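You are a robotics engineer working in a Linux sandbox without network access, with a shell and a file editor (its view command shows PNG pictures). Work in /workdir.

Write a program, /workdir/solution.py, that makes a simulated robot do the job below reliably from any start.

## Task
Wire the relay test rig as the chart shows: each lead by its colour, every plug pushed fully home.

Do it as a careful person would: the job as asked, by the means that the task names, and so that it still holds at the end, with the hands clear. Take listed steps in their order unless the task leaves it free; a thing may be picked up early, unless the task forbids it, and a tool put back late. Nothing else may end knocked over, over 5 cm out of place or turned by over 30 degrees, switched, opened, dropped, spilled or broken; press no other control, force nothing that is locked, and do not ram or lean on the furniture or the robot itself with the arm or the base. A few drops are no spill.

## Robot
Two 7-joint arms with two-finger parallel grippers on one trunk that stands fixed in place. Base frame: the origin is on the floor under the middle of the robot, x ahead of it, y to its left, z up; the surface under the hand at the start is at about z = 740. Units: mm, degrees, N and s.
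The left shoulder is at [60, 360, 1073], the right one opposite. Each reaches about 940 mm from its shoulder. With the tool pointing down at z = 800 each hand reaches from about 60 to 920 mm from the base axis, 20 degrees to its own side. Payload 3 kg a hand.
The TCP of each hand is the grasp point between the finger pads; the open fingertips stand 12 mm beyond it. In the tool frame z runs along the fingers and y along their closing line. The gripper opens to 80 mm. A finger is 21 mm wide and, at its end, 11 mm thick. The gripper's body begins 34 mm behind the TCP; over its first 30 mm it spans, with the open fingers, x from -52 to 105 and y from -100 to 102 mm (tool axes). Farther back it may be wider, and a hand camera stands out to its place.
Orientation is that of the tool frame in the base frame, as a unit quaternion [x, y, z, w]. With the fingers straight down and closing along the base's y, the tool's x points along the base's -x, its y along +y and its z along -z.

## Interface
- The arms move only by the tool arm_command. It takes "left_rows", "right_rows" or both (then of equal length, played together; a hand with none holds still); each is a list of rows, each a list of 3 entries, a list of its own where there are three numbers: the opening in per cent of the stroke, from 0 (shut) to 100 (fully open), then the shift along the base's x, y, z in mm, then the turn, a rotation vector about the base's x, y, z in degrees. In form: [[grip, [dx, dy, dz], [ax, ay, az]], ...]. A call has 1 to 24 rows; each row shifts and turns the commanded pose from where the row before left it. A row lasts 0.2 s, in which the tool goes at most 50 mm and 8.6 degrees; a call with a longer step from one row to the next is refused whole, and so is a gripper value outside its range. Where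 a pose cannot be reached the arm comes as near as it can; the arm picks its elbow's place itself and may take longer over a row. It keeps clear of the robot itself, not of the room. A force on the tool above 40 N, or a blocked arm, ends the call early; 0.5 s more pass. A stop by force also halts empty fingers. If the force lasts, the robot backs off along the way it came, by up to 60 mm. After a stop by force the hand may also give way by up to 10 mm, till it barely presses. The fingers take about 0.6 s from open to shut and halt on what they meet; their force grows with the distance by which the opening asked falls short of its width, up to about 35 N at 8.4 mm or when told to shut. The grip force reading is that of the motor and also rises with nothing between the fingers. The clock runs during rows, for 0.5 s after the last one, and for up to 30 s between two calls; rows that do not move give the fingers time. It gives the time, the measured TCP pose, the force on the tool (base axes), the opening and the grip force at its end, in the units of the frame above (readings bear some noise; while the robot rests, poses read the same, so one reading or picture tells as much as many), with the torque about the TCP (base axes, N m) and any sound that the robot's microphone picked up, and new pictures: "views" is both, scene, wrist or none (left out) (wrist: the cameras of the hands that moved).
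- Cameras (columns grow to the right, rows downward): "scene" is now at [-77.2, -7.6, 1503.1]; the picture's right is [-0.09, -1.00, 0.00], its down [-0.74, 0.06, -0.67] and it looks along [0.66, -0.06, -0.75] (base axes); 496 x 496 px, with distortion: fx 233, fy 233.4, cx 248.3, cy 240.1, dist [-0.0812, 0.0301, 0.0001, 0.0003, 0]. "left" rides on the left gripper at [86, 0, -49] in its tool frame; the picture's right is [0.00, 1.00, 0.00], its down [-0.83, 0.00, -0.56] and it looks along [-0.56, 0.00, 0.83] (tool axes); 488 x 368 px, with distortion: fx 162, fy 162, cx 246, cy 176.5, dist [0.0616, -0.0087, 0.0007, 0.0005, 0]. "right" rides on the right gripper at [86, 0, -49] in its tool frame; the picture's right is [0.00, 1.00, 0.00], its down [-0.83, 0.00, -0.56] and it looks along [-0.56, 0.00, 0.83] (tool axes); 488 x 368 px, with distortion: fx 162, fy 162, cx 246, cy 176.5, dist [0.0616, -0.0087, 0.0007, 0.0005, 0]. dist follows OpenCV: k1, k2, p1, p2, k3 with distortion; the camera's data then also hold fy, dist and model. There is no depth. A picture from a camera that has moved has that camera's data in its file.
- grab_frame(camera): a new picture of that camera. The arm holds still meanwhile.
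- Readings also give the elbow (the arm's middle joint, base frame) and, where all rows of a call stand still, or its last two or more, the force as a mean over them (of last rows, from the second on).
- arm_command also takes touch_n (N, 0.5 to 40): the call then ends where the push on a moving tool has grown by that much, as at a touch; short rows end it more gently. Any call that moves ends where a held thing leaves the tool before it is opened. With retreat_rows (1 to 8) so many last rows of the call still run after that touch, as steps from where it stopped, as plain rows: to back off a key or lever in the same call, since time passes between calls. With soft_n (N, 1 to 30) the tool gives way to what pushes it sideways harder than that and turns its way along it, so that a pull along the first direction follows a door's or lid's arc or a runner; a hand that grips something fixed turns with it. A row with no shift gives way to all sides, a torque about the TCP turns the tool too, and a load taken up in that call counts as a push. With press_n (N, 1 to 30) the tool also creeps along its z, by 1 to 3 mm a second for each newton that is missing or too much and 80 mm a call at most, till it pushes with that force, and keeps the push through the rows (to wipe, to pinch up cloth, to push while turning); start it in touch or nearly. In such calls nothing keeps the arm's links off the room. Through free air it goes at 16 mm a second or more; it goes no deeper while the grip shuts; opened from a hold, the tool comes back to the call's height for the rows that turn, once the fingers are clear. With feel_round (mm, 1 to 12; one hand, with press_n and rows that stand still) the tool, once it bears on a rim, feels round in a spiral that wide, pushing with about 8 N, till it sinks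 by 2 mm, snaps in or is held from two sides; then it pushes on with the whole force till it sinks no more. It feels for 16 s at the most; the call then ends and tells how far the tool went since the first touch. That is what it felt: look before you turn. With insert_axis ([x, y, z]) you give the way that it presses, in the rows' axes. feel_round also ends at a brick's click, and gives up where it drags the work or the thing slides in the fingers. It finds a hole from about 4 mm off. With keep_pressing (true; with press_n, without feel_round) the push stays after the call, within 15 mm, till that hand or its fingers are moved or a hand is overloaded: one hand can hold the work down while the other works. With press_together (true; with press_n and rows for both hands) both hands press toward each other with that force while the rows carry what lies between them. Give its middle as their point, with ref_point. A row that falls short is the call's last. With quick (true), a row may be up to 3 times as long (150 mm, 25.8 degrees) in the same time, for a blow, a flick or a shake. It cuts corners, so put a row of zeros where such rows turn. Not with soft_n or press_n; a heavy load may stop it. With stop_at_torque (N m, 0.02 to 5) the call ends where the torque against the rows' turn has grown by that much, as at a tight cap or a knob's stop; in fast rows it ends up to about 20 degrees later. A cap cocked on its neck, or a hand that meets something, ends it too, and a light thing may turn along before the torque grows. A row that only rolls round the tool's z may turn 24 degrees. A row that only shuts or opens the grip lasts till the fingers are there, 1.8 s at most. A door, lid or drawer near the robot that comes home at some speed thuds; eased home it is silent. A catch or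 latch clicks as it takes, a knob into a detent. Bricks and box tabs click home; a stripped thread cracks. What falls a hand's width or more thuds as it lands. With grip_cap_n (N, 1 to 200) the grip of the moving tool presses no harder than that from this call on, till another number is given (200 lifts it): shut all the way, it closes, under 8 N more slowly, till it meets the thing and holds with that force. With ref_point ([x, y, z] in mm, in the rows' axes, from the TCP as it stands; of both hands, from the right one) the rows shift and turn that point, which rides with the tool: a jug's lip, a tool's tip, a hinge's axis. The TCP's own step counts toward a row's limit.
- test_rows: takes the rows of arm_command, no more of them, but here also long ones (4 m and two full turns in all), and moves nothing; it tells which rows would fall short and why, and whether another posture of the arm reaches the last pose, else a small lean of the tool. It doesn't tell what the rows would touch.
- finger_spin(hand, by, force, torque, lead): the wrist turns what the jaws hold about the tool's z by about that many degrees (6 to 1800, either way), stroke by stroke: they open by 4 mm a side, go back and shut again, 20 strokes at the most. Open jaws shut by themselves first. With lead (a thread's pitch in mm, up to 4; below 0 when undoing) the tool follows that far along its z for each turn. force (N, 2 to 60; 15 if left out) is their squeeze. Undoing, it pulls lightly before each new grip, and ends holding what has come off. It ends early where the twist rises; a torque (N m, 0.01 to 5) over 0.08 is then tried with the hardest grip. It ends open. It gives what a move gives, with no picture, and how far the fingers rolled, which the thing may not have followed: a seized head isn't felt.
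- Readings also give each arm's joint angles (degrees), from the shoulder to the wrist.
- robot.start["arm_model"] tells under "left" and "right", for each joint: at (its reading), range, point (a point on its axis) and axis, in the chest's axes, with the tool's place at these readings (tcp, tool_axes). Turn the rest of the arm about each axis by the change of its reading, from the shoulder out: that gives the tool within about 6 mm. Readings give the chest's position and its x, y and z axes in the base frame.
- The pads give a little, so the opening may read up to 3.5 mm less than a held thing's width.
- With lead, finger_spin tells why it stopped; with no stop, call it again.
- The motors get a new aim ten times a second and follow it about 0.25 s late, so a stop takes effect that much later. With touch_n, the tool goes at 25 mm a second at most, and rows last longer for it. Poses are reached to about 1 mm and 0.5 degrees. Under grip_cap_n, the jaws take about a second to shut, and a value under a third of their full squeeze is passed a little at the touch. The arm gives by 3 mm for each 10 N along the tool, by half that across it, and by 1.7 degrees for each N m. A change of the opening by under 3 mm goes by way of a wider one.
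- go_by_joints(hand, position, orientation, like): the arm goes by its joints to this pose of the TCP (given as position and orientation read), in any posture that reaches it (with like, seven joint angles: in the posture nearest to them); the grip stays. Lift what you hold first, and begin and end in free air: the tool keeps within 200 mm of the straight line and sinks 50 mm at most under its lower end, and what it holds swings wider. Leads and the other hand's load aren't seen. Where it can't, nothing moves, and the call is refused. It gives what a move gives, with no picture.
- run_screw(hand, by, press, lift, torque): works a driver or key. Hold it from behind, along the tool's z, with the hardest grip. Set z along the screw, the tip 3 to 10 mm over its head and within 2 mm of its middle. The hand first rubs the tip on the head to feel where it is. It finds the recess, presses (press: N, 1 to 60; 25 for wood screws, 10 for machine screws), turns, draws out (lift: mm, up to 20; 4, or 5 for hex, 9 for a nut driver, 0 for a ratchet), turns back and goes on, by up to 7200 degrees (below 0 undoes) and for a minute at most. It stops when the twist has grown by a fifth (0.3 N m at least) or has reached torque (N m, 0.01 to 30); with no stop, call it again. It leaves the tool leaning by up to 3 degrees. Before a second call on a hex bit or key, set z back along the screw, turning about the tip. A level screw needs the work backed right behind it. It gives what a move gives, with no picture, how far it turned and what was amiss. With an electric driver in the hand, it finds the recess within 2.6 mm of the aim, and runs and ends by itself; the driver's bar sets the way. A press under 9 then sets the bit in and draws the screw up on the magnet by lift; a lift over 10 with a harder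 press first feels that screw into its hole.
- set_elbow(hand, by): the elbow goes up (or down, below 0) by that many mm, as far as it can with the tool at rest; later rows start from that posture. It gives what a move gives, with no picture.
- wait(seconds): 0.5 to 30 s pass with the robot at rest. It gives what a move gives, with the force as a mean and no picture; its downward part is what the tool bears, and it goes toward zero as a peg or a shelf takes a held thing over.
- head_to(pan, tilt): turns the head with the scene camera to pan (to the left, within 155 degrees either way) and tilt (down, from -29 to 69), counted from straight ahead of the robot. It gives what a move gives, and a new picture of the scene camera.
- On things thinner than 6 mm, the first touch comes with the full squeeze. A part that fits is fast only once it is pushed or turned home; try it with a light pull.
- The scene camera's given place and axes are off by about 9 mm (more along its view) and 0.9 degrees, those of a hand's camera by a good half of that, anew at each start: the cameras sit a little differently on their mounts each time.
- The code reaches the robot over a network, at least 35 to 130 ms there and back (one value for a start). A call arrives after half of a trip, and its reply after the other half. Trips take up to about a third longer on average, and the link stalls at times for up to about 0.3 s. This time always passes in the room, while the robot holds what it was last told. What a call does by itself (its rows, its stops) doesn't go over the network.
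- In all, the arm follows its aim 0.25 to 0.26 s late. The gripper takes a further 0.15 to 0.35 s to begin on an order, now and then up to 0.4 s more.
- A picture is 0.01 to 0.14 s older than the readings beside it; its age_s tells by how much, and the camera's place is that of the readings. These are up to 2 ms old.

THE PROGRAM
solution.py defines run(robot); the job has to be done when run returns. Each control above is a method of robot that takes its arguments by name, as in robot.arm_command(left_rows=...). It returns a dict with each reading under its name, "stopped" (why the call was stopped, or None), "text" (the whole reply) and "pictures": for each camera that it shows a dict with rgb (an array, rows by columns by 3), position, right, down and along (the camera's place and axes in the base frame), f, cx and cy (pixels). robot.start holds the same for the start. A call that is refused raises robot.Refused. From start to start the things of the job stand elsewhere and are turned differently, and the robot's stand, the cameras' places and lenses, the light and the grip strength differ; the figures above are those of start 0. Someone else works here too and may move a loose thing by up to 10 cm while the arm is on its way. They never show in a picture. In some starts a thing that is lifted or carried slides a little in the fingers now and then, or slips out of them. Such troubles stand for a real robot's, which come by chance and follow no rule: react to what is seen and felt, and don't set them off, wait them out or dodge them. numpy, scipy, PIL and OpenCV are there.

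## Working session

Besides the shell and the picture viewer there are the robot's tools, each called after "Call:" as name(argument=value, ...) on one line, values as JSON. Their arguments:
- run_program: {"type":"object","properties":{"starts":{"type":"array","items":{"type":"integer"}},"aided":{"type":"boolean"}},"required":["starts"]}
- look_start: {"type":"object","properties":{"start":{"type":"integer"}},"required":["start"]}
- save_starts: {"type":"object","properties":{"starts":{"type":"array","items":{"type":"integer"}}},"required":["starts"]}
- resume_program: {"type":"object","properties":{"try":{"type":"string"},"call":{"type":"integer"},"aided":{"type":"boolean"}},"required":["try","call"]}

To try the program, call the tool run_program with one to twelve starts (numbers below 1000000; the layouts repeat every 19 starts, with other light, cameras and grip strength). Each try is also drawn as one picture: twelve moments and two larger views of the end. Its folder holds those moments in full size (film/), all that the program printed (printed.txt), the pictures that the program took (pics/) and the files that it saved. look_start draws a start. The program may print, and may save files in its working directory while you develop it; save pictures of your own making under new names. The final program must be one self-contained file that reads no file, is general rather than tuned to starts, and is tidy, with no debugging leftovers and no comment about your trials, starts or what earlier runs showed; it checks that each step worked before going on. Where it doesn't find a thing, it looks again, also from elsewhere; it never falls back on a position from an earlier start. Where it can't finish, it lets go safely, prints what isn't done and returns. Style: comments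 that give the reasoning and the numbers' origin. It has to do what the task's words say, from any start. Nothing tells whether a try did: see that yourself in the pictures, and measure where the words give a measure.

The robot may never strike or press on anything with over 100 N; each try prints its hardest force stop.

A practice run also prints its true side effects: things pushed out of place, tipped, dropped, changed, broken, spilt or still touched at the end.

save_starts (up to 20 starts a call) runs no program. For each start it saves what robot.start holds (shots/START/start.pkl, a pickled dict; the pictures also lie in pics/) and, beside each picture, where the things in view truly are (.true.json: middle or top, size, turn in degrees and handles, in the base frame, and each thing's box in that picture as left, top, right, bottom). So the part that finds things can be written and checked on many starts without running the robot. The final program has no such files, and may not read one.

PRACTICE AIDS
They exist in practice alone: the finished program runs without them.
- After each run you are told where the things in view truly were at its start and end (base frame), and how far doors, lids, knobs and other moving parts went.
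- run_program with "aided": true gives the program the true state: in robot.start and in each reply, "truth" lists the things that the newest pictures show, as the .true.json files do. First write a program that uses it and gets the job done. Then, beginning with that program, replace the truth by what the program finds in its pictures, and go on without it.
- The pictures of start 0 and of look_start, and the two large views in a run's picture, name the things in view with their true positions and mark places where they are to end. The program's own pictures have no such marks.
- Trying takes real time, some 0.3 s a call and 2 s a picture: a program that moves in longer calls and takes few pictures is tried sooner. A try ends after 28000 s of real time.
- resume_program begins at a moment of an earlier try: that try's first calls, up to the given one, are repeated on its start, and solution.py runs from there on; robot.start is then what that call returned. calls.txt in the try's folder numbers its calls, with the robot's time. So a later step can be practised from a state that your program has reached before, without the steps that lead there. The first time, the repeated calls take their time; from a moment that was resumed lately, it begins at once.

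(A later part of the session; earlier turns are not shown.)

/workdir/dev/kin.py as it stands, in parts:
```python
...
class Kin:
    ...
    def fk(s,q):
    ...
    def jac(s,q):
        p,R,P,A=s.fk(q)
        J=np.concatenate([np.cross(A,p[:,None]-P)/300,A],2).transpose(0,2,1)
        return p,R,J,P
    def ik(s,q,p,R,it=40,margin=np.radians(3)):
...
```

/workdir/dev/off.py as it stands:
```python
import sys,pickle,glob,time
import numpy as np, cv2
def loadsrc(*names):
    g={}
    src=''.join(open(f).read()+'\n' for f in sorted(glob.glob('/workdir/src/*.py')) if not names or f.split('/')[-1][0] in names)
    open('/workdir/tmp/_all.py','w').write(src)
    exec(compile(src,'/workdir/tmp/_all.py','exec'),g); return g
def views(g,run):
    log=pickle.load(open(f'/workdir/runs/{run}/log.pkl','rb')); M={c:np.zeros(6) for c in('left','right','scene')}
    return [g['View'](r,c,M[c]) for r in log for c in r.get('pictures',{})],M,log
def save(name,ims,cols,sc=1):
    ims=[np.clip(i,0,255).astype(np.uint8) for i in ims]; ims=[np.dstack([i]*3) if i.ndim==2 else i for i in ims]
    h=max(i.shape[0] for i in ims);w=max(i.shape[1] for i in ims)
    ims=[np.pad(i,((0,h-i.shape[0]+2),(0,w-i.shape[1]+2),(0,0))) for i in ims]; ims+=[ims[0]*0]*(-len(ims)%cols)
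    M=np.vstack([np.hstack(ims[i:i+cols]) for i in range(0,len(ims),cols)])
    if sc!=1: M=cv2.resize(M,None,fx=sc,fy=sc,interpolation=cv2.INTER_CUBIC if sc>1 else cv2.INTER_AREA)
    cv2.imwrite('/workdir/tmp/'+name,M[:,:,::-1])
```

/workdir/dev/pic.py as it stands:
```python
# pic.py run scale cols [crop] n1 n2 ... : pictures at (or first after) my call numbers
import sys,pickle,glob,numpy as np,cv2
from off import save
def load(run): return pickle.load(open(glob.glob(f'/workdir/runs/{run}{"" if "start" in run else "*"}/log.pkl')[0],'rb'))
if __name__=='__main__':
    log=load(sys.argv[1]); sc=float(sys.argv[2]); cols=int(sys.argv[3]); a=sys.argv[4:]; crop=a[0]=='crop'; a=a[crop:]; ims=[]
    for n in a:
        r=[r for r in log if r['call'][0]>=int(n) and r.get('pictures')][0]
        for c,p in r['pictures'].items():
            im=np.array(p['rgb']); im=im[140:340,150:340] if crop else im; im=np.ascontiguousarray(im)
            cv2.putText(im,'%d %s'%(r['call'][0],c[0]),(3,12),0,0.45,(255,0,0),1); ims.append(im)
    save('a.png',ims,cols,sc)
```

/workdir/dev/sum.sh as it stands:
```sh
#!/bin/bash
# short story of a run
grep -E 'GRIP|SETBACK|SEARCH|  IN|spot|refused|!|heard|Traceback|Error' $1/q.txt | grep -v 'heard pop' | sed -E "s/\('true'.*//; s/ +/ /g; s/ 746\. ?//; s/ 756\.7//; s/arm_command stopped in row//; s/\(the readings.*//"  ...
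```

View /workdir/tmp/a.png

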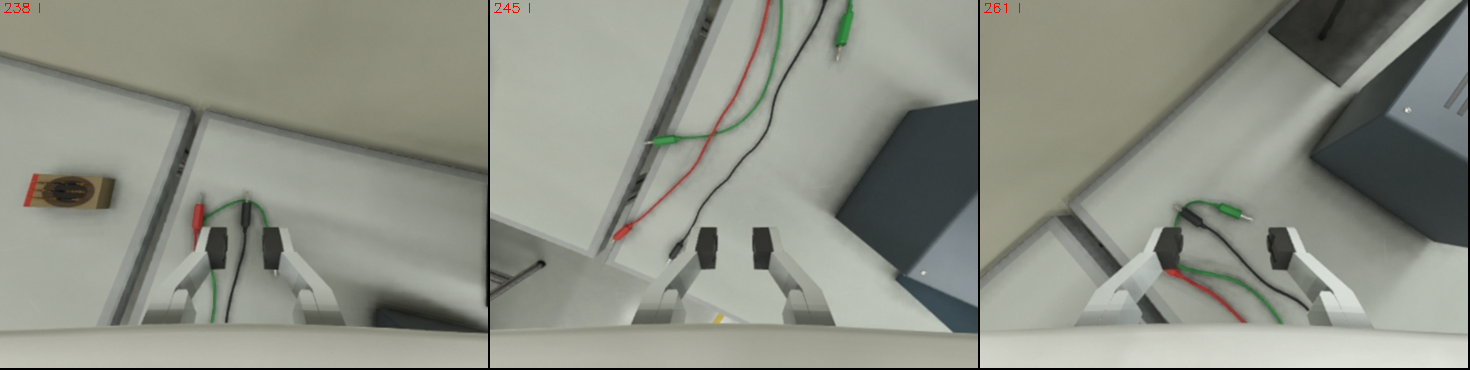

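```bash
cd /workdir && sed 's/array//g; s/  */ /g' runs/022_start2/q.txt | awk -F'[][]' '$2>=87 && $2<=110' | cut -c1-200; for s in 0 16; do dev/sum.sh runs/022_start$s 70 | head -24 | cut -c1-260; done
```

```text
[87] hidden {'gre<red': 15.8, 'gre<yel': 1.0, 'bla<yel': 142.0, 'yel<red': 6.0}
[87] ranked [('red', 148, 'l', 0, 's', 2.0, 12.0), ('red', -298, 'r', -70, 'f', 2.0, 12.0), ('red', -298, 'r', -110, 'f', 2.3, 12.3), ('red', -298, 'l', -70, 'f', 3.0, 13.0), ('red', 148, 'l', 110, 'f
[87] 67 GRIP stow red [511.2 148. 746. ] 99 left 0 jig 1
[96] sighted [(([511.5, 147.8, 746. ]), 99, 1.23)] 1.61
[99] sighted [(([511.8, 147.2, 746. ]), 100, 1.24)] 1.91
[100] ? row 12, 13 (row 12: joint 2 at its end (1 is at the shoulder); short by 43.0 mm and 1.0 degrees; no clear posture reaches 
[101] ? row 12, 13 (row 12: joint 2 at its end (1 is at the shoulder); short by 41.0 mm and 2.0 degrees; no clear posture reaches 
[102] ? row 12, 13 (row 12: joint 2 at its end (1 is at the shoulder); short by 42.0 mm and 3.0 degrees; no clear posture reaches 
[103] ? row 12, 13 (row 12: joint 2 at its end (1 is at the shoulder); short by 13.0 mm and 0.0 degrees; no clear posture reaches 
[104] ? row 12, 13 (row 12: joint 2 at its end (1 is at the shoulder); short by 14.0 mm and 1.0 degrees; no clear posture reaches 
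[105] ? row 12, 13 (row 12: the arm is stretched; short by 12.0 mm and 1.0 degrees; no clear posture reaches the last pose from he
[106] lane 560.0 [470.1 586. 740. ] [915.1 586. 781.7] 30.0
[108] down [-0.1 0.5 -0.8] [ 0. 0.3 -0.8]
[109] shut 13.0 29.9 [ 0.8 -0.3 0.5] [-0.1 0.4 -0.8]

[43] 34 GRIP stow blue [ 411.7 -121.9] -99 right 0 jig 5 | heard thud, thud
[86] 66 GRIP fetch red [351.6 -80.4] -178 left 180 jig 1 | spot [371.4 -48.] -75.0 cost 4.4 | refused go_by_joints [396. 339. 970.] it found no way there; not
[132] 181 GRIP stow red [369.6 -49.8] -86 left 0 jig 1
[174] 239 GRIP stow green [455.5 187.3] 86 left 0 jig 0
[218] 297 GRIP fetch black [521.5 318.6] 90 left 70 jig 2 | spot [404.4 277.] 90.0 cost 0.8 | refused go_by_joints [396. 339. 970.] it found no way there; not
[259] 351 GRIP stow black [401.4 283.6] 95 left 0 jig 2
[301] 133 GRIP fetch yellow [ 488.7 -206.7] -90 right -70 jig 4 | spot [ 426.4 -173.] -90.0 cost 0.6
[340] SEARCH ['blue']
[390] SEARCH ['blue'] | refused go_by_joints [ 436. -381. 970.] it found no way there; n
[445] SEARCH ['blue'] | refused go_by_joints [356. 459. 970.] it found no way there; not | refused go_by_joints [356. 459. 970.] it found no way there; not | refused go_by_joints [356. 219. 970.] it found no way there; not
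[493] SEARCH ['blue']
[541] SEARCH ['blue'] | refused go_by_joints [ 436. -381. 970.] it found no way there; n
[596] SEARCH ['blue'] | refused go_by_joints [356. 459. 970.] it found no way there; not | refused go_by_joints [356. 459. 970.] it found no way there; not | refused go_by_joints [356. 219. 970.] it found no way there; not
[644] 843 GRIP plug yellow [ 427.2 -172.] -86 right 0 jig 4 | IN True  | refused go_by_joints [ 396. -261. 970.] it found no way there; n
[686] 912 GRIP plug yellow [ 372.9 -329.1] -84 right 0 meter 2 | IN True 
[717] 826 GRIP plug green [942.2 535.6] 13 left 0 jig 0 | IN True 
[760] 1033 GRIP plug green [390. 459.7] 80 left 0 supply 0 | refused go_by_joints [385. 428. 970.] it found no way there; not | spot [404.4 439.5] 60.0 cost 0.4 | !  5 (left hand): the arm was blocked (arm near the robot's body | SETBACK
[806] 1086 GRIP plug green [393.3 454.7] 75 left 0 supply 0 | refused go_by_joints [385. 424. 970.] it found no way there; not | spot [404.4 427.] 60.0 cost 0.4 | !  4 (left hand): the arm was blocked (arm near the robot's body | SETBACK
[851] 1139 GRIP plug green [395.7 449.1] 70 left 0 supply 0 | refused go_by_joints [384. 419. 970.] it found no way there; not | spot [393.4 414.5] 60.0 cost 0.4 | refused go_by_joints [396. 339. 970.] it found no way there; not
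[884] 1185 GRIP plug green [395.3 414.5] 62 left 0 supply 0 | refused go_by_joints [380. 386. 970.] it found no way there; not | spot [382.4 389.5] 45.0 cost 0.3 | refused go_by_joints [396. 339. 970.] it found no way there; not
[916] 1224 GRIP plug green [382.7 392.4] 51 left 0 supply 0 | spot [393.4 352.] 45.0 cost 0.3 | refused go_by_joints [396. 339. 970.] it found no way there; not
[948] 1265 GRIP plug green [395.4 351.9] 44 left 0 supply 0 | spot [415.4 327.] 30.0 cost 0.3 | refused go_by_joints [396. 339. 970.] it found no way there; not
[980] 1304 GRIP plug green [418.3 326.7] 28 left 0 supply 0 | spot [459.4 314.5] 30.0 cost 0.3 | refused go_by_joints [396. 339. 970.] it found no way there; no

[43] 34 GRIP stow blue [ 336.7 -194.2] -88 right 0 jig 5
[92] 67 GRIP stow red [295.3 109.7] 87 left 0 jig 1 | heard thud, thud | refused go_by_joints [346. 274. 970.] it found no way there; not
[147] 198 GRIP fetch green [392.7 133.7] 92 left 70 jig 0 | spot [354.1 136.5] 75.0 cost 0.5 | refused go_by_joints [346. 274. 970.] it found no way there; not
[191] 252 GRIP stow green [355.8 134.6] 70 left 0 jig 0 | refused go_by_joints [346. 274. 970.] it found no way there; not
[244] 313 GRIP fetch black [473.7 136.1] 87 left 110 jig 2 | spot [365.1 -1.] 75.0 cost 1.0 | refused go_by_joints [346. 274. 970.] it found no way there; not
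[288] 365 GRIP stow black [346.6 23.8] 119 left 0 jig 2 | SETBACK | refused go_by_joints [346. 274. 970.] it found no way there; not
[326] 406 GRIP fetch black [345.9 25.1] 118 left 70 jig 2 | spot [332.1 49.] 75.0 cost 0.8 | refused go_by_joints [346. 274. 970.] it found no way there; not
[368] 454 GRIP fetch yellow [428.8 258.8] 91 left 70 jig 4 | refused go_by_joints [410. 249. 970.] it found no way there; not | spot [376.1 11.5] 60.0 cost 1.4 | refused go_by_joints [346. 274. 970.] it found no way there; not
[413] 138 GRIP stow yellow [376.7 16.4] 16 right 0 jig 4 | !  5 (right hand): the force on the tool passed its limit at 40 
[463] 514 GRIP stow black [327.3 60.5] 91 left 0 jig 2 | spot [332.1 86.5] 75.0 cost 0.4 | refused go_by_joints [346. 274. 970.] it found no way there; not
[510] 627 GRIP stow black [332.3 86.] 73 left 0 jig 2 | spot [354.1 61.5] 60.0 cost 0.4 | refused go_by_joints [346. 274. 970.] it found no way there; not
[554] 675 GRIP stow black [354.3 61.7] 59 left 0 jig 2 | spot [376.1 36.5] 45.0 cost 0.3 | refused go_by_joints [346. 274. 970.] it found no way there; not
[598] 723 GRIP stow black [376.3 35.7] 42 left 0 jig 2 | spot [398.1 11.5] 30.0 cost 0.3 | refused go_by_joints [346. 274. 970.] it found no way there; not
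[638] 770 GRIP stow black [400.5 12.8] 28 left 0 jig 2 | spot [431.1 11.5] 15.0 cost 0.2 | refused go_by_joints [346. 274. 970.] it found no way there; not
[678] 816 GRIP stow black [432.4 12.9] 17 left 0 jig 2 | spot [431.1 -13.5] 0.0 cost 0.2 | refused go_by_joints [346. 274. 970.] it found no way there; not
[718] 862 GRIP stow black [432.9 -12.4] 5 left 0 jig 2 | spot [398.1 11.5] 0.0 cost 0.2 | refused go_by_joints [346. 274. 970.] it found no way there; not
[758] 907 GRIP stow black [399.6 17.3] 19 left 0 jig 2 | spot [420.1 -1.] 0.0 cost 0.2 | refused go_by_joints [346. 274. 970.] it found no way there; not
[799] 953 GRIP stow black [421.8 2.3] 8 left 0 jig 2 | spot [398.1 -26.] 0.0 cost 0.2 | refused go_by_joints [346. 274. 970.] it found no way there; not
[840] 999 GRIP stow black [398.8 -25.1] 1 left 0 jig 2 | spot [442.1 -26.] 0.0 cost 0.2 | refused go_by_joints [346. 274. 970.] it found no way there; not
[880] 1045 GRIP stow black [442.5 -25.2] 0 left 0 jig 2 | spot [398.1 -13.5] 0.0 cost 0.2 | refused go_by_joints [346. 274. 970.] it found no way there; not
[922] 1095 GRIP stow black [401.3 -9.6] 7 left 0 jig 2 | spot [387.1 24.] 0.0 cost 0.2 | refused go_by_joints [346. 274. 970.] it found no way there; not
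[965] 1144 GRIP stow black [389.1 28.6] 18 left 0 jig 2 | spot [409.1 11.5] 0.0 cost 0.2 | refused go_by_joints [346. 274. 970.] it found no way there; not
[1006] 1193 GRIP stow black [411.5 14.7] 8 left 0 jig 2 | spot [398.1 49.] 0.0 cost 0.2 | refused go_by_joints [346. 274. 970.] it found no way there; no
```

```bash
cd /workdir && for s in 14 7 18 10; do dev/sum.sh runs/022_start$s 70 | head -22 | cut -c1-240; done
```

```text
[43] 34 GRIP stow yellow [ 647.4 -237.4] -93 right 0 jig 4
[89] 67 GRIP stow red [542.9 152.3] 115 left 0 jig 1 | spot [556.4 144.5] 75.0 cost 0.9
[139] 165 GRIP stow red [555.6 151.7] 91 left 0 jig 1 | spot [556.4 194.5] 75.0 cost 0.5
[188] 204 GRIP fetch blue [587.2 374.7] 87 left 0 jig 5 | spot [600.4 107.] 60.0 cost 2.1
[219] 128 GRIP stow blue [614.1 -71.6] -73 right 0 jig 5
[266] 251 GRIP stow red [570.9 195.2] 108 left 0 jig 1 | spot [556.4 169.5] 90.0 cost 0.5
[319] 347 GRIP stow red [556.6 170.8] 88 left 0 jig 1 | spot [578.4 194.5] 75.0 cost 0.4
[369] 387 GRIP stow red [577.9 197.6] 73 left 0 jig 1 | spot [556.4 219.5] 60.0 cost 0.4
[418] 426 GRIP stow red [555.8 219.2] 58 left 0 jig 1 | spot [589.4 219.5] 45.0 cost 0.3
[467] 467 GRIP stow green [626.1 217.6] 86 left 0 jig 0 | spot [600.4 182.] 75.0 cost 0.5
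[517] 510 GRIP stow green [600.7 184.4] 76 left 0 jig 0 | spot [589.4 157.] 60.0 cost 0.4
[566] 549 GRIP stow red [588.7 218.] 45 left 0 jig 1 | spot [578.4 244.5] 30.0 cost 0.3
[619] 591 GRIP stow red [579. 248.8] 39 left 0 jig 1 | spot [567.4 282.] 30.0 cost 0.3
[667] 630 GRIP stow green [590.9 159.1] 58 left 0 jig 0 | spot [567.4 182.] 45.0 cost 0.3
[717] 309 GRIP fetch black [ 736. -159.] -89 right -110 jig 2 | spot [567.4 -55.5] -60.0 cost 1.5
[750] 678 GRIP stow red [565.6 286.7] 33 left 0 jig 1 | spot [567.4 257.] 15.0 cost 0.2
[801] 759 GRIP stow red [563.9 257.1] 18 left 0 jig 1 | spot [556.4 232.] 0.0 cost 0.2
[851] 802 GRIP stow red [553.5 243.9] 16 left 0 jig 1 | spot [567.4 269.5] 0.0 cost 0.2
[902] 845 GRIP stow red [565.4 272.1] 14 left 0 jig 1 | spot [556.4 244.5] 0.0 cost 0.2
[951] 885 GRIP stow green [567.6 186.2] 48 left 0 jig 0 | spot [589.4 169.5] 30.0 cost 0.3
[1002] 928 GRIP stow green [591.6 173.7] 36 left 0 jig 0 | spot [600.4 194.5] 15.0 cost 0.2

[43] 33 GRIP stow blue [ 383. -280.6] -96 right 0 jig 5
[92] 67 GRIP stow red [346.3 140.1] 89 left 0 jig 1
[139] 176 GRIP stow green [474.7 5.6] 74 left 0 jig 0
[181] 130 GRIP fetch yellow [458.1 78.6] 94 right 110 jig 4 | spot [437.9 43.7] 60.0 cost 0.7 | refused go_by_joints [ 419. -431. 970.] it found no way there; n
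[223] 274 GRIP stow yellow [434.6 42.8] 65 right 0 jig 4 | !  5 (right hand): the arm was blocked (forearm on something out
[277] 231 GRIP stow black [471.5 169.4] 95 left 0 jig 2 | spot [415.9 168.7] 90.0 cost 0.5
[314] 372 GRIP stow black [415.2 169.7] 88 left 0 jig 2 | spot [393.9 193.7] 75.0 cost 0.4
[344] 405 GRIP stow black [394.4 194.1] 73 left 0 jig 2 | spot [426.9 193.7] 60.0 cost 0.4
[375] 438 GRIP stow black [427. 195.6] 59 left 0 jig 2 | spot [404.9 218.7] 45.0 cost 0.3
[410] 472 GRIP stow black [405.4 219.9] 46 left 0 jig 2 | spot [415.9 193.7] 30.0 cost 0.3
[448] 511 GRIP stow black [416.3 193.2] 32 left 0 jig 2 | spot [426.9 218.7] 15.0 cost 0.2
[485] 550 GRIP stow black [429.2 222.7] 27 left 0 jig 2 | refused go_by_joints [401. 208. 970.] it found no way there; not | spot [415.9 193.7] 15.0 cost 0.2
[526] 590 GRIP stow black [415.6 194.8] 17 left 0 jig 2 | refused go_by_joints [385. 185. 970.] it found no way there; not | spot [448.9 168.7] 15.0 cost 0.2
[567] 630 GRIP stow black [450.4 168.] 13 left 0 jig 2 | spot [481.9 168.7] 0.0 cost 0.2
[597] 662 GRIP stow black [481.3 168.3] 2 left 0 jig 2 | spot [514.9 193.7] 0.0 cost 0.2
[628] 696 GRIP stow black [515.8 193.3] 5 left 0 jig 2 | spot [525.9 231.2] 0.0 cost 0.2
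[662] 731 GRIP stow black [527.5 233.1] 11 left 0 jig 2 | spot [503.9 206.2] 0.0 cost 0.2
[695] 766 GRIP stow black [505.8 205.4] -1 left 0 jig 2 | spot [481.9 168.7] 0.0 cost 0.2
[729] 799 GRIP stow black [484.3 168.5] -2 left 0 jig 2 | spot [503.9 131.2] 0.0 cost 0.2
[760] 832 GRIP stow black [505.2 130.3] -4 left 0 jig 2 | spot [492.9 168.7] 0.0 cost 0.2
[792] 867 GRIP stow black [494.1 166.5] 0 left 0 jig 2 | spot [514.9 206.2] 0.0 cost 0.2

[43] 61 GRIP stow red [364.9 270.9] 90 left 0 jig 1
[86] 34 GRIP fetch green [ 375.3 -275.5] -100 right 0 jig 0 | spot [374.4 -51.4] -60.0 cost 1.5
[122] 128 GRIP stow green [375.6 -50.4] -25 left 0 jig 0
[168] 178 GRIP fetch yellow [462.9 -59.1] -111 right -70 jig 4 | spot [396.4 -63.9] -75.0 cost 0.8 | SETBACK
[210] 285 GRIP fetch yellow [464.8 -98.1] -93 right -70 jig 4 | spot [407.4 -88.9] -75.0 cost 0.6 | SETBACK
[247] 329 GRIP stow yellow [ 475.2 -109.3] -38 right 0 jig 4
[292] 389 GRIP stow blue [451.6 -78.2] -71 right 0 jig 5 | !  5 (right hand): the arm was blocked (forearm on something out | !  3 (right hand): the arm was blocked; the commanded pose is no | SETBACK
[335] 242 GRIP fetch black [485.9 277.8] 93 left 70 jig 2 | refused go_by_joints [468. 268. 970.] it found no way there; not | spot [407.4 273.6] 90.0 cost 0.6 | refused go_by_joints [388. 324. 970.] it found no way there; not
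[378] 499 GRIP stow black [409.1 271.4] 86 left 0 jig 2
[420] 452 GRIP plug blue [ 487.9 -507.2] -159 right 0 jig 5 | IN True 
[457] 617 GRIP plug blue [ 346.8 -401.1] -69 right 0 meter 1 | refused go_by_joints [ 335. -371. 970.] it found no way there; n | SETBACK
[484] 648 GRIP plug blue [ 346.4 -400.9] -69 right 0 meter 1 | refused go_by_joints [ 335. -371. 970.] it found no way there; n | SETBACK
[511] 680 GRIP fetch blue [ 346.7 -401.2] -69 right 70 meter 1 | spot [ 385.4 -376.4] -45.0 cost 0.5
[535] 715 GRIP plug blue [ 382.7 -377.3] -49 right 0 meter 1 | IN True 
[567] 564 GRIP plug black [937.9 476.9] 11 left 0 jig 2 | IN True  | refused go_by_joints [388. 324. 970.] it found no way there; not
[615] 835 GRIP plug black [368.1 388.8] 79 left 0 supply 1 | spot [396.4 386.1] 60.0 cost 0.4 | !  6 (left hand): the arm was blocked (arm near the robot's body | SETBACK | !  4 (left hand): the arm was blocked (arm near the robot's body | 
[656] 879 GRIP plug black [385. 387.7] 69 left 0 supply 1 | refused go_by_joints [374. 358. 970.] it found no way there; not | spot [418.4 398.6] 60.0 cost 0.4 | refused go_by_joints [388. 324. 970.] it found no way there; not
[687] 918 GRIP plug black [418.1 401.] 65 left 0 supply 1 | spot [396.4 398.6] 45.0 cost 0.3 | refused go_by_joints [388. 324. 970.] it found no way there; not
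[714] 953 GRIP plug black [391.8 398.8] 73 left 0 supply 1 | spot [418.4 373.6] 60.0 cost 0.4 | refused go_by_joints [388. 324. 970.] it found no way there; not
[741] 986 GRIP plug black [418.2 374.] 60 left 0 supply 1 | spot [440.4 348.6] 45.0 cost 0.3 | !  5 (left hand): the force on the tool passed its limit at 40 N | refused go_by_joints [388. 324. 970.] it found no way there; not
[769] 1020 GRIP plug black [440.6 349.2] 45 left 0 supply 1 | spot [418.4 323.6] 30.0 cost 0.3 | refused go_by_joints [388. 324. 970.] it found no way there; not

[43] 64 GRIP stow red [324.5 353.3] 92 left 0 jig 1
[89] 36 GRIP stow blue [ 399.6 -214.1] -88 right 0 jig 5
[130] 131 GRIP stow green [432.4 159.1] 104 left 0 jig 0
[177] 195 GRIP fetch yellow [ 487.3 -238.9] -97 right -70 jig 4 | spot [ 392.7 -243.8] -90.0 cost 0.7
[213] 300 GRIP stow yellow [ 394. -242.3] -78 right 0 jig 4
[250] 259 GRIP fetch black [ 527.7 -107.4] -92 left -70 jig 2 | spot [447.7 -43.8] -60.0 cost 0.9 | refused go_by_joints [407. 381. 970.] it found no way there; not
[291] 407 GRIP plug black [447.9 -42.6] -55 left 0 jig 2 | IN True  | refused go_by_joints [407. 381. 970.] it found no way there; not
[327] 467 GRIP plug black [395.8 446.6] 90 left 0 supply 1 | IN True 
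[355] 362 GRIP plug yellow [ 955.8 -399.3] -13 right 0 jig 4 | !  5 (right hand): the arm was blocked (forearm on something out | SETBACK
[388] 549 GRIP plug yellow [ 956. -398.9] -13 right 0 jig 4 | ! go_by_joints stopped (right hand): the force on the tool passe | ! go_by_joints stopped (right hand): the force on the tool passe | refused go_by_joints [ 925. -392. 970.] it f
[414] 579 GRIP plug blue [ 954.7 -483.] -12 right 0 jig 5 | ! go_by_joints stopped (right hand): the force on the tool passe | ! go_by_joints stopped (right hand): the force on the tool passe | refused go_by_joints [ 923. -476. 970.] it fou
[440] 608 GRIP plug blue [ 499.8 -460.] 179 right 0 jig 5 | IN True 
[477] 682 GRIP plug blue [ 397.8 -330.5] -76 right 0 meter 1 | SETBACK
[501] 710 GRIP plug blue [ 397.9 -330.7] -76 right 0 meter 1 | IN True 
[529] 517 GRIP plug green [932.7 582.6] 15 left 0 jig 0 | IN True 
[571] 831 GRIP plug green [384.4 516.6] 93 left 0 supply 0 | spot [403.7 493.7] 75.0 cost 0.4 | refused go_by_joints [407. 381. 970.] it found no way there; not
[601] 870 GRIP plug green [403.1 494.4] 75 left 0 supply 0 | refused go_by_joints [395. 463. 970.] it found no way there; not | spot [381.7 468.7] 60.0 cost 0.4 | refused go_by_joints [407. 381. 970.] it found no way there; not
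[632] 909 GRIP plug green [382.1 470.7] 66 left 0 supply 0 | refused go_by_joints [369. 442. 970.] it found no way there; not | SETBACK
[659] 940 GRIP plug green [382.2 470.8] 66 left 0 supply 0 | refused go_by_joints [369. 442. 970.] it found no way there; not | SETBACK
[686] 974 GRIP fetch green [382.3 470.8] 65 left -70 supply 0 | spot [381.7 431.2] 60.0 cost 0.4 | !  3 (left hand): the held thing left the tool; the commanded po
[713] 1016 GRIP plug green [408.6 479.8] 77 left 0 supply 0 | refused go_by_joints [401. 449. 970.] it found no way there; not | spot [436.7 481.2] 60.0 cost 0.4 | refused go_by_joints [407. 381. 970.] it found no way there; not
```

```bash
cd /workdir/dev && cat > k4.py <<'E'
from kin import *
from pic import load
np.set_printoptions(precision=1,suppress=True,linewidth=200)
D=[]
for run in ('022_start2','022_start13','022_start10','022_start0'):
    log=load(run); st=pickle.load(open('../shots/%s/start.pkl'%run[9:],'rb'))
    K={h:Kin(st['arm_model'][h]) for h in ('left','right')}
    for a,b in zip(log,log[1:]):
        n,name,k=b['call']
        if name!='arm_command' or b['stopped'] or 'press_n' in k or 'touch_n' in k or 'reach' in b['text']: continue
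        if a['call'][1]=='arm_command':
            last=[v for kk,v in a['call'][2].items() if kk.endswith('_rows')][0][-1]
        h='left' if 'left_rows' in k else 'right'; rows=k[h+'_rows']
        L=sum(np.linalg.norm(r[1]) for r in rows)
        D.append((run,n,K[h],np.radians(a[h+'_joint angles']),rows,np.radians(b[h+'_joint angles']),L,b['time']-a['time']))
pickle.dump(D,open('../tmp/D.pkl','wb'))
print(np.degrees(D[0][2].lim).T, D[0][2].pt, D[0][2].ax, D[0][2].tcp,np.degrees(D[0][2].q0))
def null(K,q):
    J=K.jac(q[None])[2][0]; n=np.linalg.svd(J)[2][-1]; return n*np.sign(n[0]-n[2])
# still calls: does the elbow creep?
S=[(null(K,q0)@(q1-q0),len(rows)) for run,n,K,q0,rows,q1,L,dt in D if L<0.01]
print('still',np.degrees(np.percentile([s[0] for s in S],[1,10,50,90,99])))
def sim(K,q,rows):
    q=q[None].copy(); p,R,_,_=K.fk(q)
    for r in rows:
        for _ in range(2):
            p=p+np.array(r[1])/2; R=Rot.from_rotvec(np.array(r[2])/2,degrees=True).as_matrix()@R
            q=K.ik(q,p,R,it=3,margin=0)[0]
    return q[0]
big=[d for d in D if d[6]>100][::12]
for run,n,K,q0,rows,q1,L,dt in big[:45]:
    q=sim(K,q0,rows); print(run[9:],n,len(rows),int(L),np.degrees(q0).round().astype(int),np.degrees(q1).round().astype(int),'miss %.1f'%np.degrees(null(K,q1)@(q1-q)))
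E
python3 k4.py
```

```text
[[-164.  -99. -164.    6. -164.  -33. -209.]
 [ 164.   99.  164.  174.  164.  179.  119.]] [[  60.  -360.  1073. ]
 [  60.  -360.  1073. ]
 [ 102.  -349.6 1386. ]
 [ 179.3 -322.8 1374.7]
 [ 550.5 -194.9 1365.3]
 [ 550.5 -194.9 1365.3]
 [ 633.6 -166.  1258.4]] [[ 0.   0.   1. ]
 [-0.2  1.   0. ]
 [ 0.1  0.   1. ]
 [-0.3  0.9  0. ]
 [ 0.9  0.3 -0.2]
 [-0.3  0.9  0. ]
 [ 0.   0.  -1. ]] [ 633.7 -166.  1158.4] [13.9  7.9  5.1 95.7 -0.7 76.5 19.1]
still [-0.1 -0.   0.   0.1  0.1]
2 6 13 412 [14  8  5 96 -1 76 19] [ -2  -4  -7 127 -49  68 -65] miss -0.4
2 86 9 250 [-34  51  85 126 -78  74 -60] [ 16  64  68  78 -77  86 -62] miss 0.7
2 162 6 132 [ -25   95   52   37  -95   27 -132] [ -34   75   51   58  -91   33 -128] miss 4.4
2 237 6 132 [ -12   94    4   26  -16   16 -165] [  -7   65   -5   60   -1   11 -171] miss 14.7
2 333 9 250 [-44  50  88 133 -78  71 -62] [  6  59  71  91 -76  82 -60] miss 0.8
2 433 21 569 [ -40  -43   34  145   11   31 -163] [ -84  -49  127  136    5  -15 -122] miss 9.0
2 555 3 105 [-114  -30  142  119 -141   10    4] [ -93  -24  115  121 -122   -2  -17] miss -1.7
2 658 3 105 [-109  -34  133  117 -132   -1  -11] [ -90  -37  105  115 -128  -19  -13] miss 2.2
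2 746 24 719 [-95  80 135 136 -96 114 -96] [ -45   90   60   53 -100   28 -140] miss 32.5
2 834 14 220 [-54  57  66 137 -99  98 -18] [ -58   53   67  138 -142   54  -64] miss -0.5
13 15 6 133 [-42  54  76 119 -88  98 -35] [-20  59  73 106 -80 108 -24] miss 0.6
13 97 5 117 [-24  58  67 100 -80 105 -26] [-22  66  60  99 -86 100 -23] miss -0.4
13 155 6 132 [ -28   98   57   33  -94   25 -142] [ -38   78   55   57  -91   32 -134] miss 4.6
13 234 6 133 [ -18   90   16   33  -64   11 -130] [ -22   66   16   59  -66   12 -124] miss 1.7
13 315 17 242 [-54  55  65 132 -79  94  -5] [ -57   52   66  135 -134   49  -69] miss 0.2
13 411 20 544 [ -52  -30   40  143    9   13 -166] [-110  -51  136  128    1  -29 -135] miss 1.7
13 530 5 118 [-56  50  81 135 -87  96 -29] [-49  57  66 132 -98  92 -24] miss 0.2
13 623 8 194 [ -65   69   74   95  -88   62 -119] [ -92   58   84  135  -92   58 -102] miss -1.1
13 694 9 246 [-116   53  113  141  -95   77  -82] [ -74   68   80  104  -89   65 -118] miss 0.5
13 764 9 240 [-61  56  99 138 -80  76 -70] [-12  55  80 104 -76  83 -61] miss -0.2
10 63 24 686 [-94 -22 122 164 -40  33 -24] [-116   86  140  144  -90  106 -106] miss -14.0
10 141 5 120 [-21  48  70 117 -54 102   2] [-18  56  61 119 -63  95   6] miss -0.0
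10 222 5 119 [-46  44  88 146 -70  96 -11] [-36  50  68 144 -83  90  -5] miss -0.0
10 296 5 118 [ -45   65   76  141 -131   34 -111] [ -36   76   64  132 -146   35 -107] miss 0.4
10 410 9 250 [-84  56 107 160 -83  70 -67] [-24  45  85 128 -72  73 -50] miss -0.8
10 497 9 250 [-84  57 107 160 -83  71 -67] [-24  46  85 128 -72  73 -50] miss -0.4
10 623 6 132 [-125  -35  128  154 -130   19   23] [ -83  -44   77  162 -119   -6    0] miss -0.2
10 766 6 132 [-130  -36  132  145 -112   17    3] [-114   16  110  159  -98   48  -41] miss -4.6
10 948 6 132 [-128  -31  139  146 -120   22    3] [-120   10  125  160 -101   40  -40] miss -3.3
10 1116 9 250 [-59  65 101 150 -86  84 -57] [ -8  63  84 113 -81  88 -48] miss -0.6
10 1212 9 250 [-25  65  91 127 -84  89 -48] [ 25  72  77  73 -85  95 -56] miss 0.4
10 1320 14 185 [-46  40  65 151 -86  80  -8] [ -55   34   74  155 -130   52  -47] miss 0.2
0 62 6 140 [ -59   83   75   80 -116   45 -125] [ -31   96   61   36  -97   28 -143] miss 19.2
0 153 6 132 [ -32  100   57   29  -80   23 -159] [ -44   78   53   55  -81   27 -147] miss 4.1
0 258 9 250 [-53  50  99 147 -77  73 -54] [  3  53  74 106 -72  81 -49] miss -0.6
0 351 8 220 [ -60   70   75   86  -85   65 -124] [-101   59   87  134  -88   58 -113] miss -0.7
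0 454 8 220 [ -70   82   93   96  -99   81 -123] [-108   81  100  140  -95   80 -115] miss -4.2
0 565 9 240 [-76  73  96 156 -96  84 -67] [-26  70  88 126 -90  90 -50] miss -0.3
0 700 14 173 [-105  -21  133  158  -49   35  -23] [-105  -12  128  151 -139   22   -9] miss 0.7
0 830 6 131 [-131  -29  134  155 -100   22   -1] [-136   16  134  166  -87   52  -36] miss -14.4
0 1002 6 131 [-110  -36  132  146 -138   18   20] [ -72  -33   86  153 -127    1   -1] miss 1.5
0 1189 10 230 [ -46   50   64  152 -143   60  -54] [ -85   39   73  157 -154   36  -60] miss -0.8
0 1302 8 207 [ -80   57  110  159 -114   71  -75] [ -39   57   71  143 -138   69  -59] miss -0.1
0 1467 9 249 [-139   35  134  171  -69   36  -94] [-97   8 139 150 -43  37 -73] miss 16.5
0 1663 6 132 [-127  -29  141  148 -116   24    1] [-120   10  129  161  -98   41  -40] miss -0.2
```

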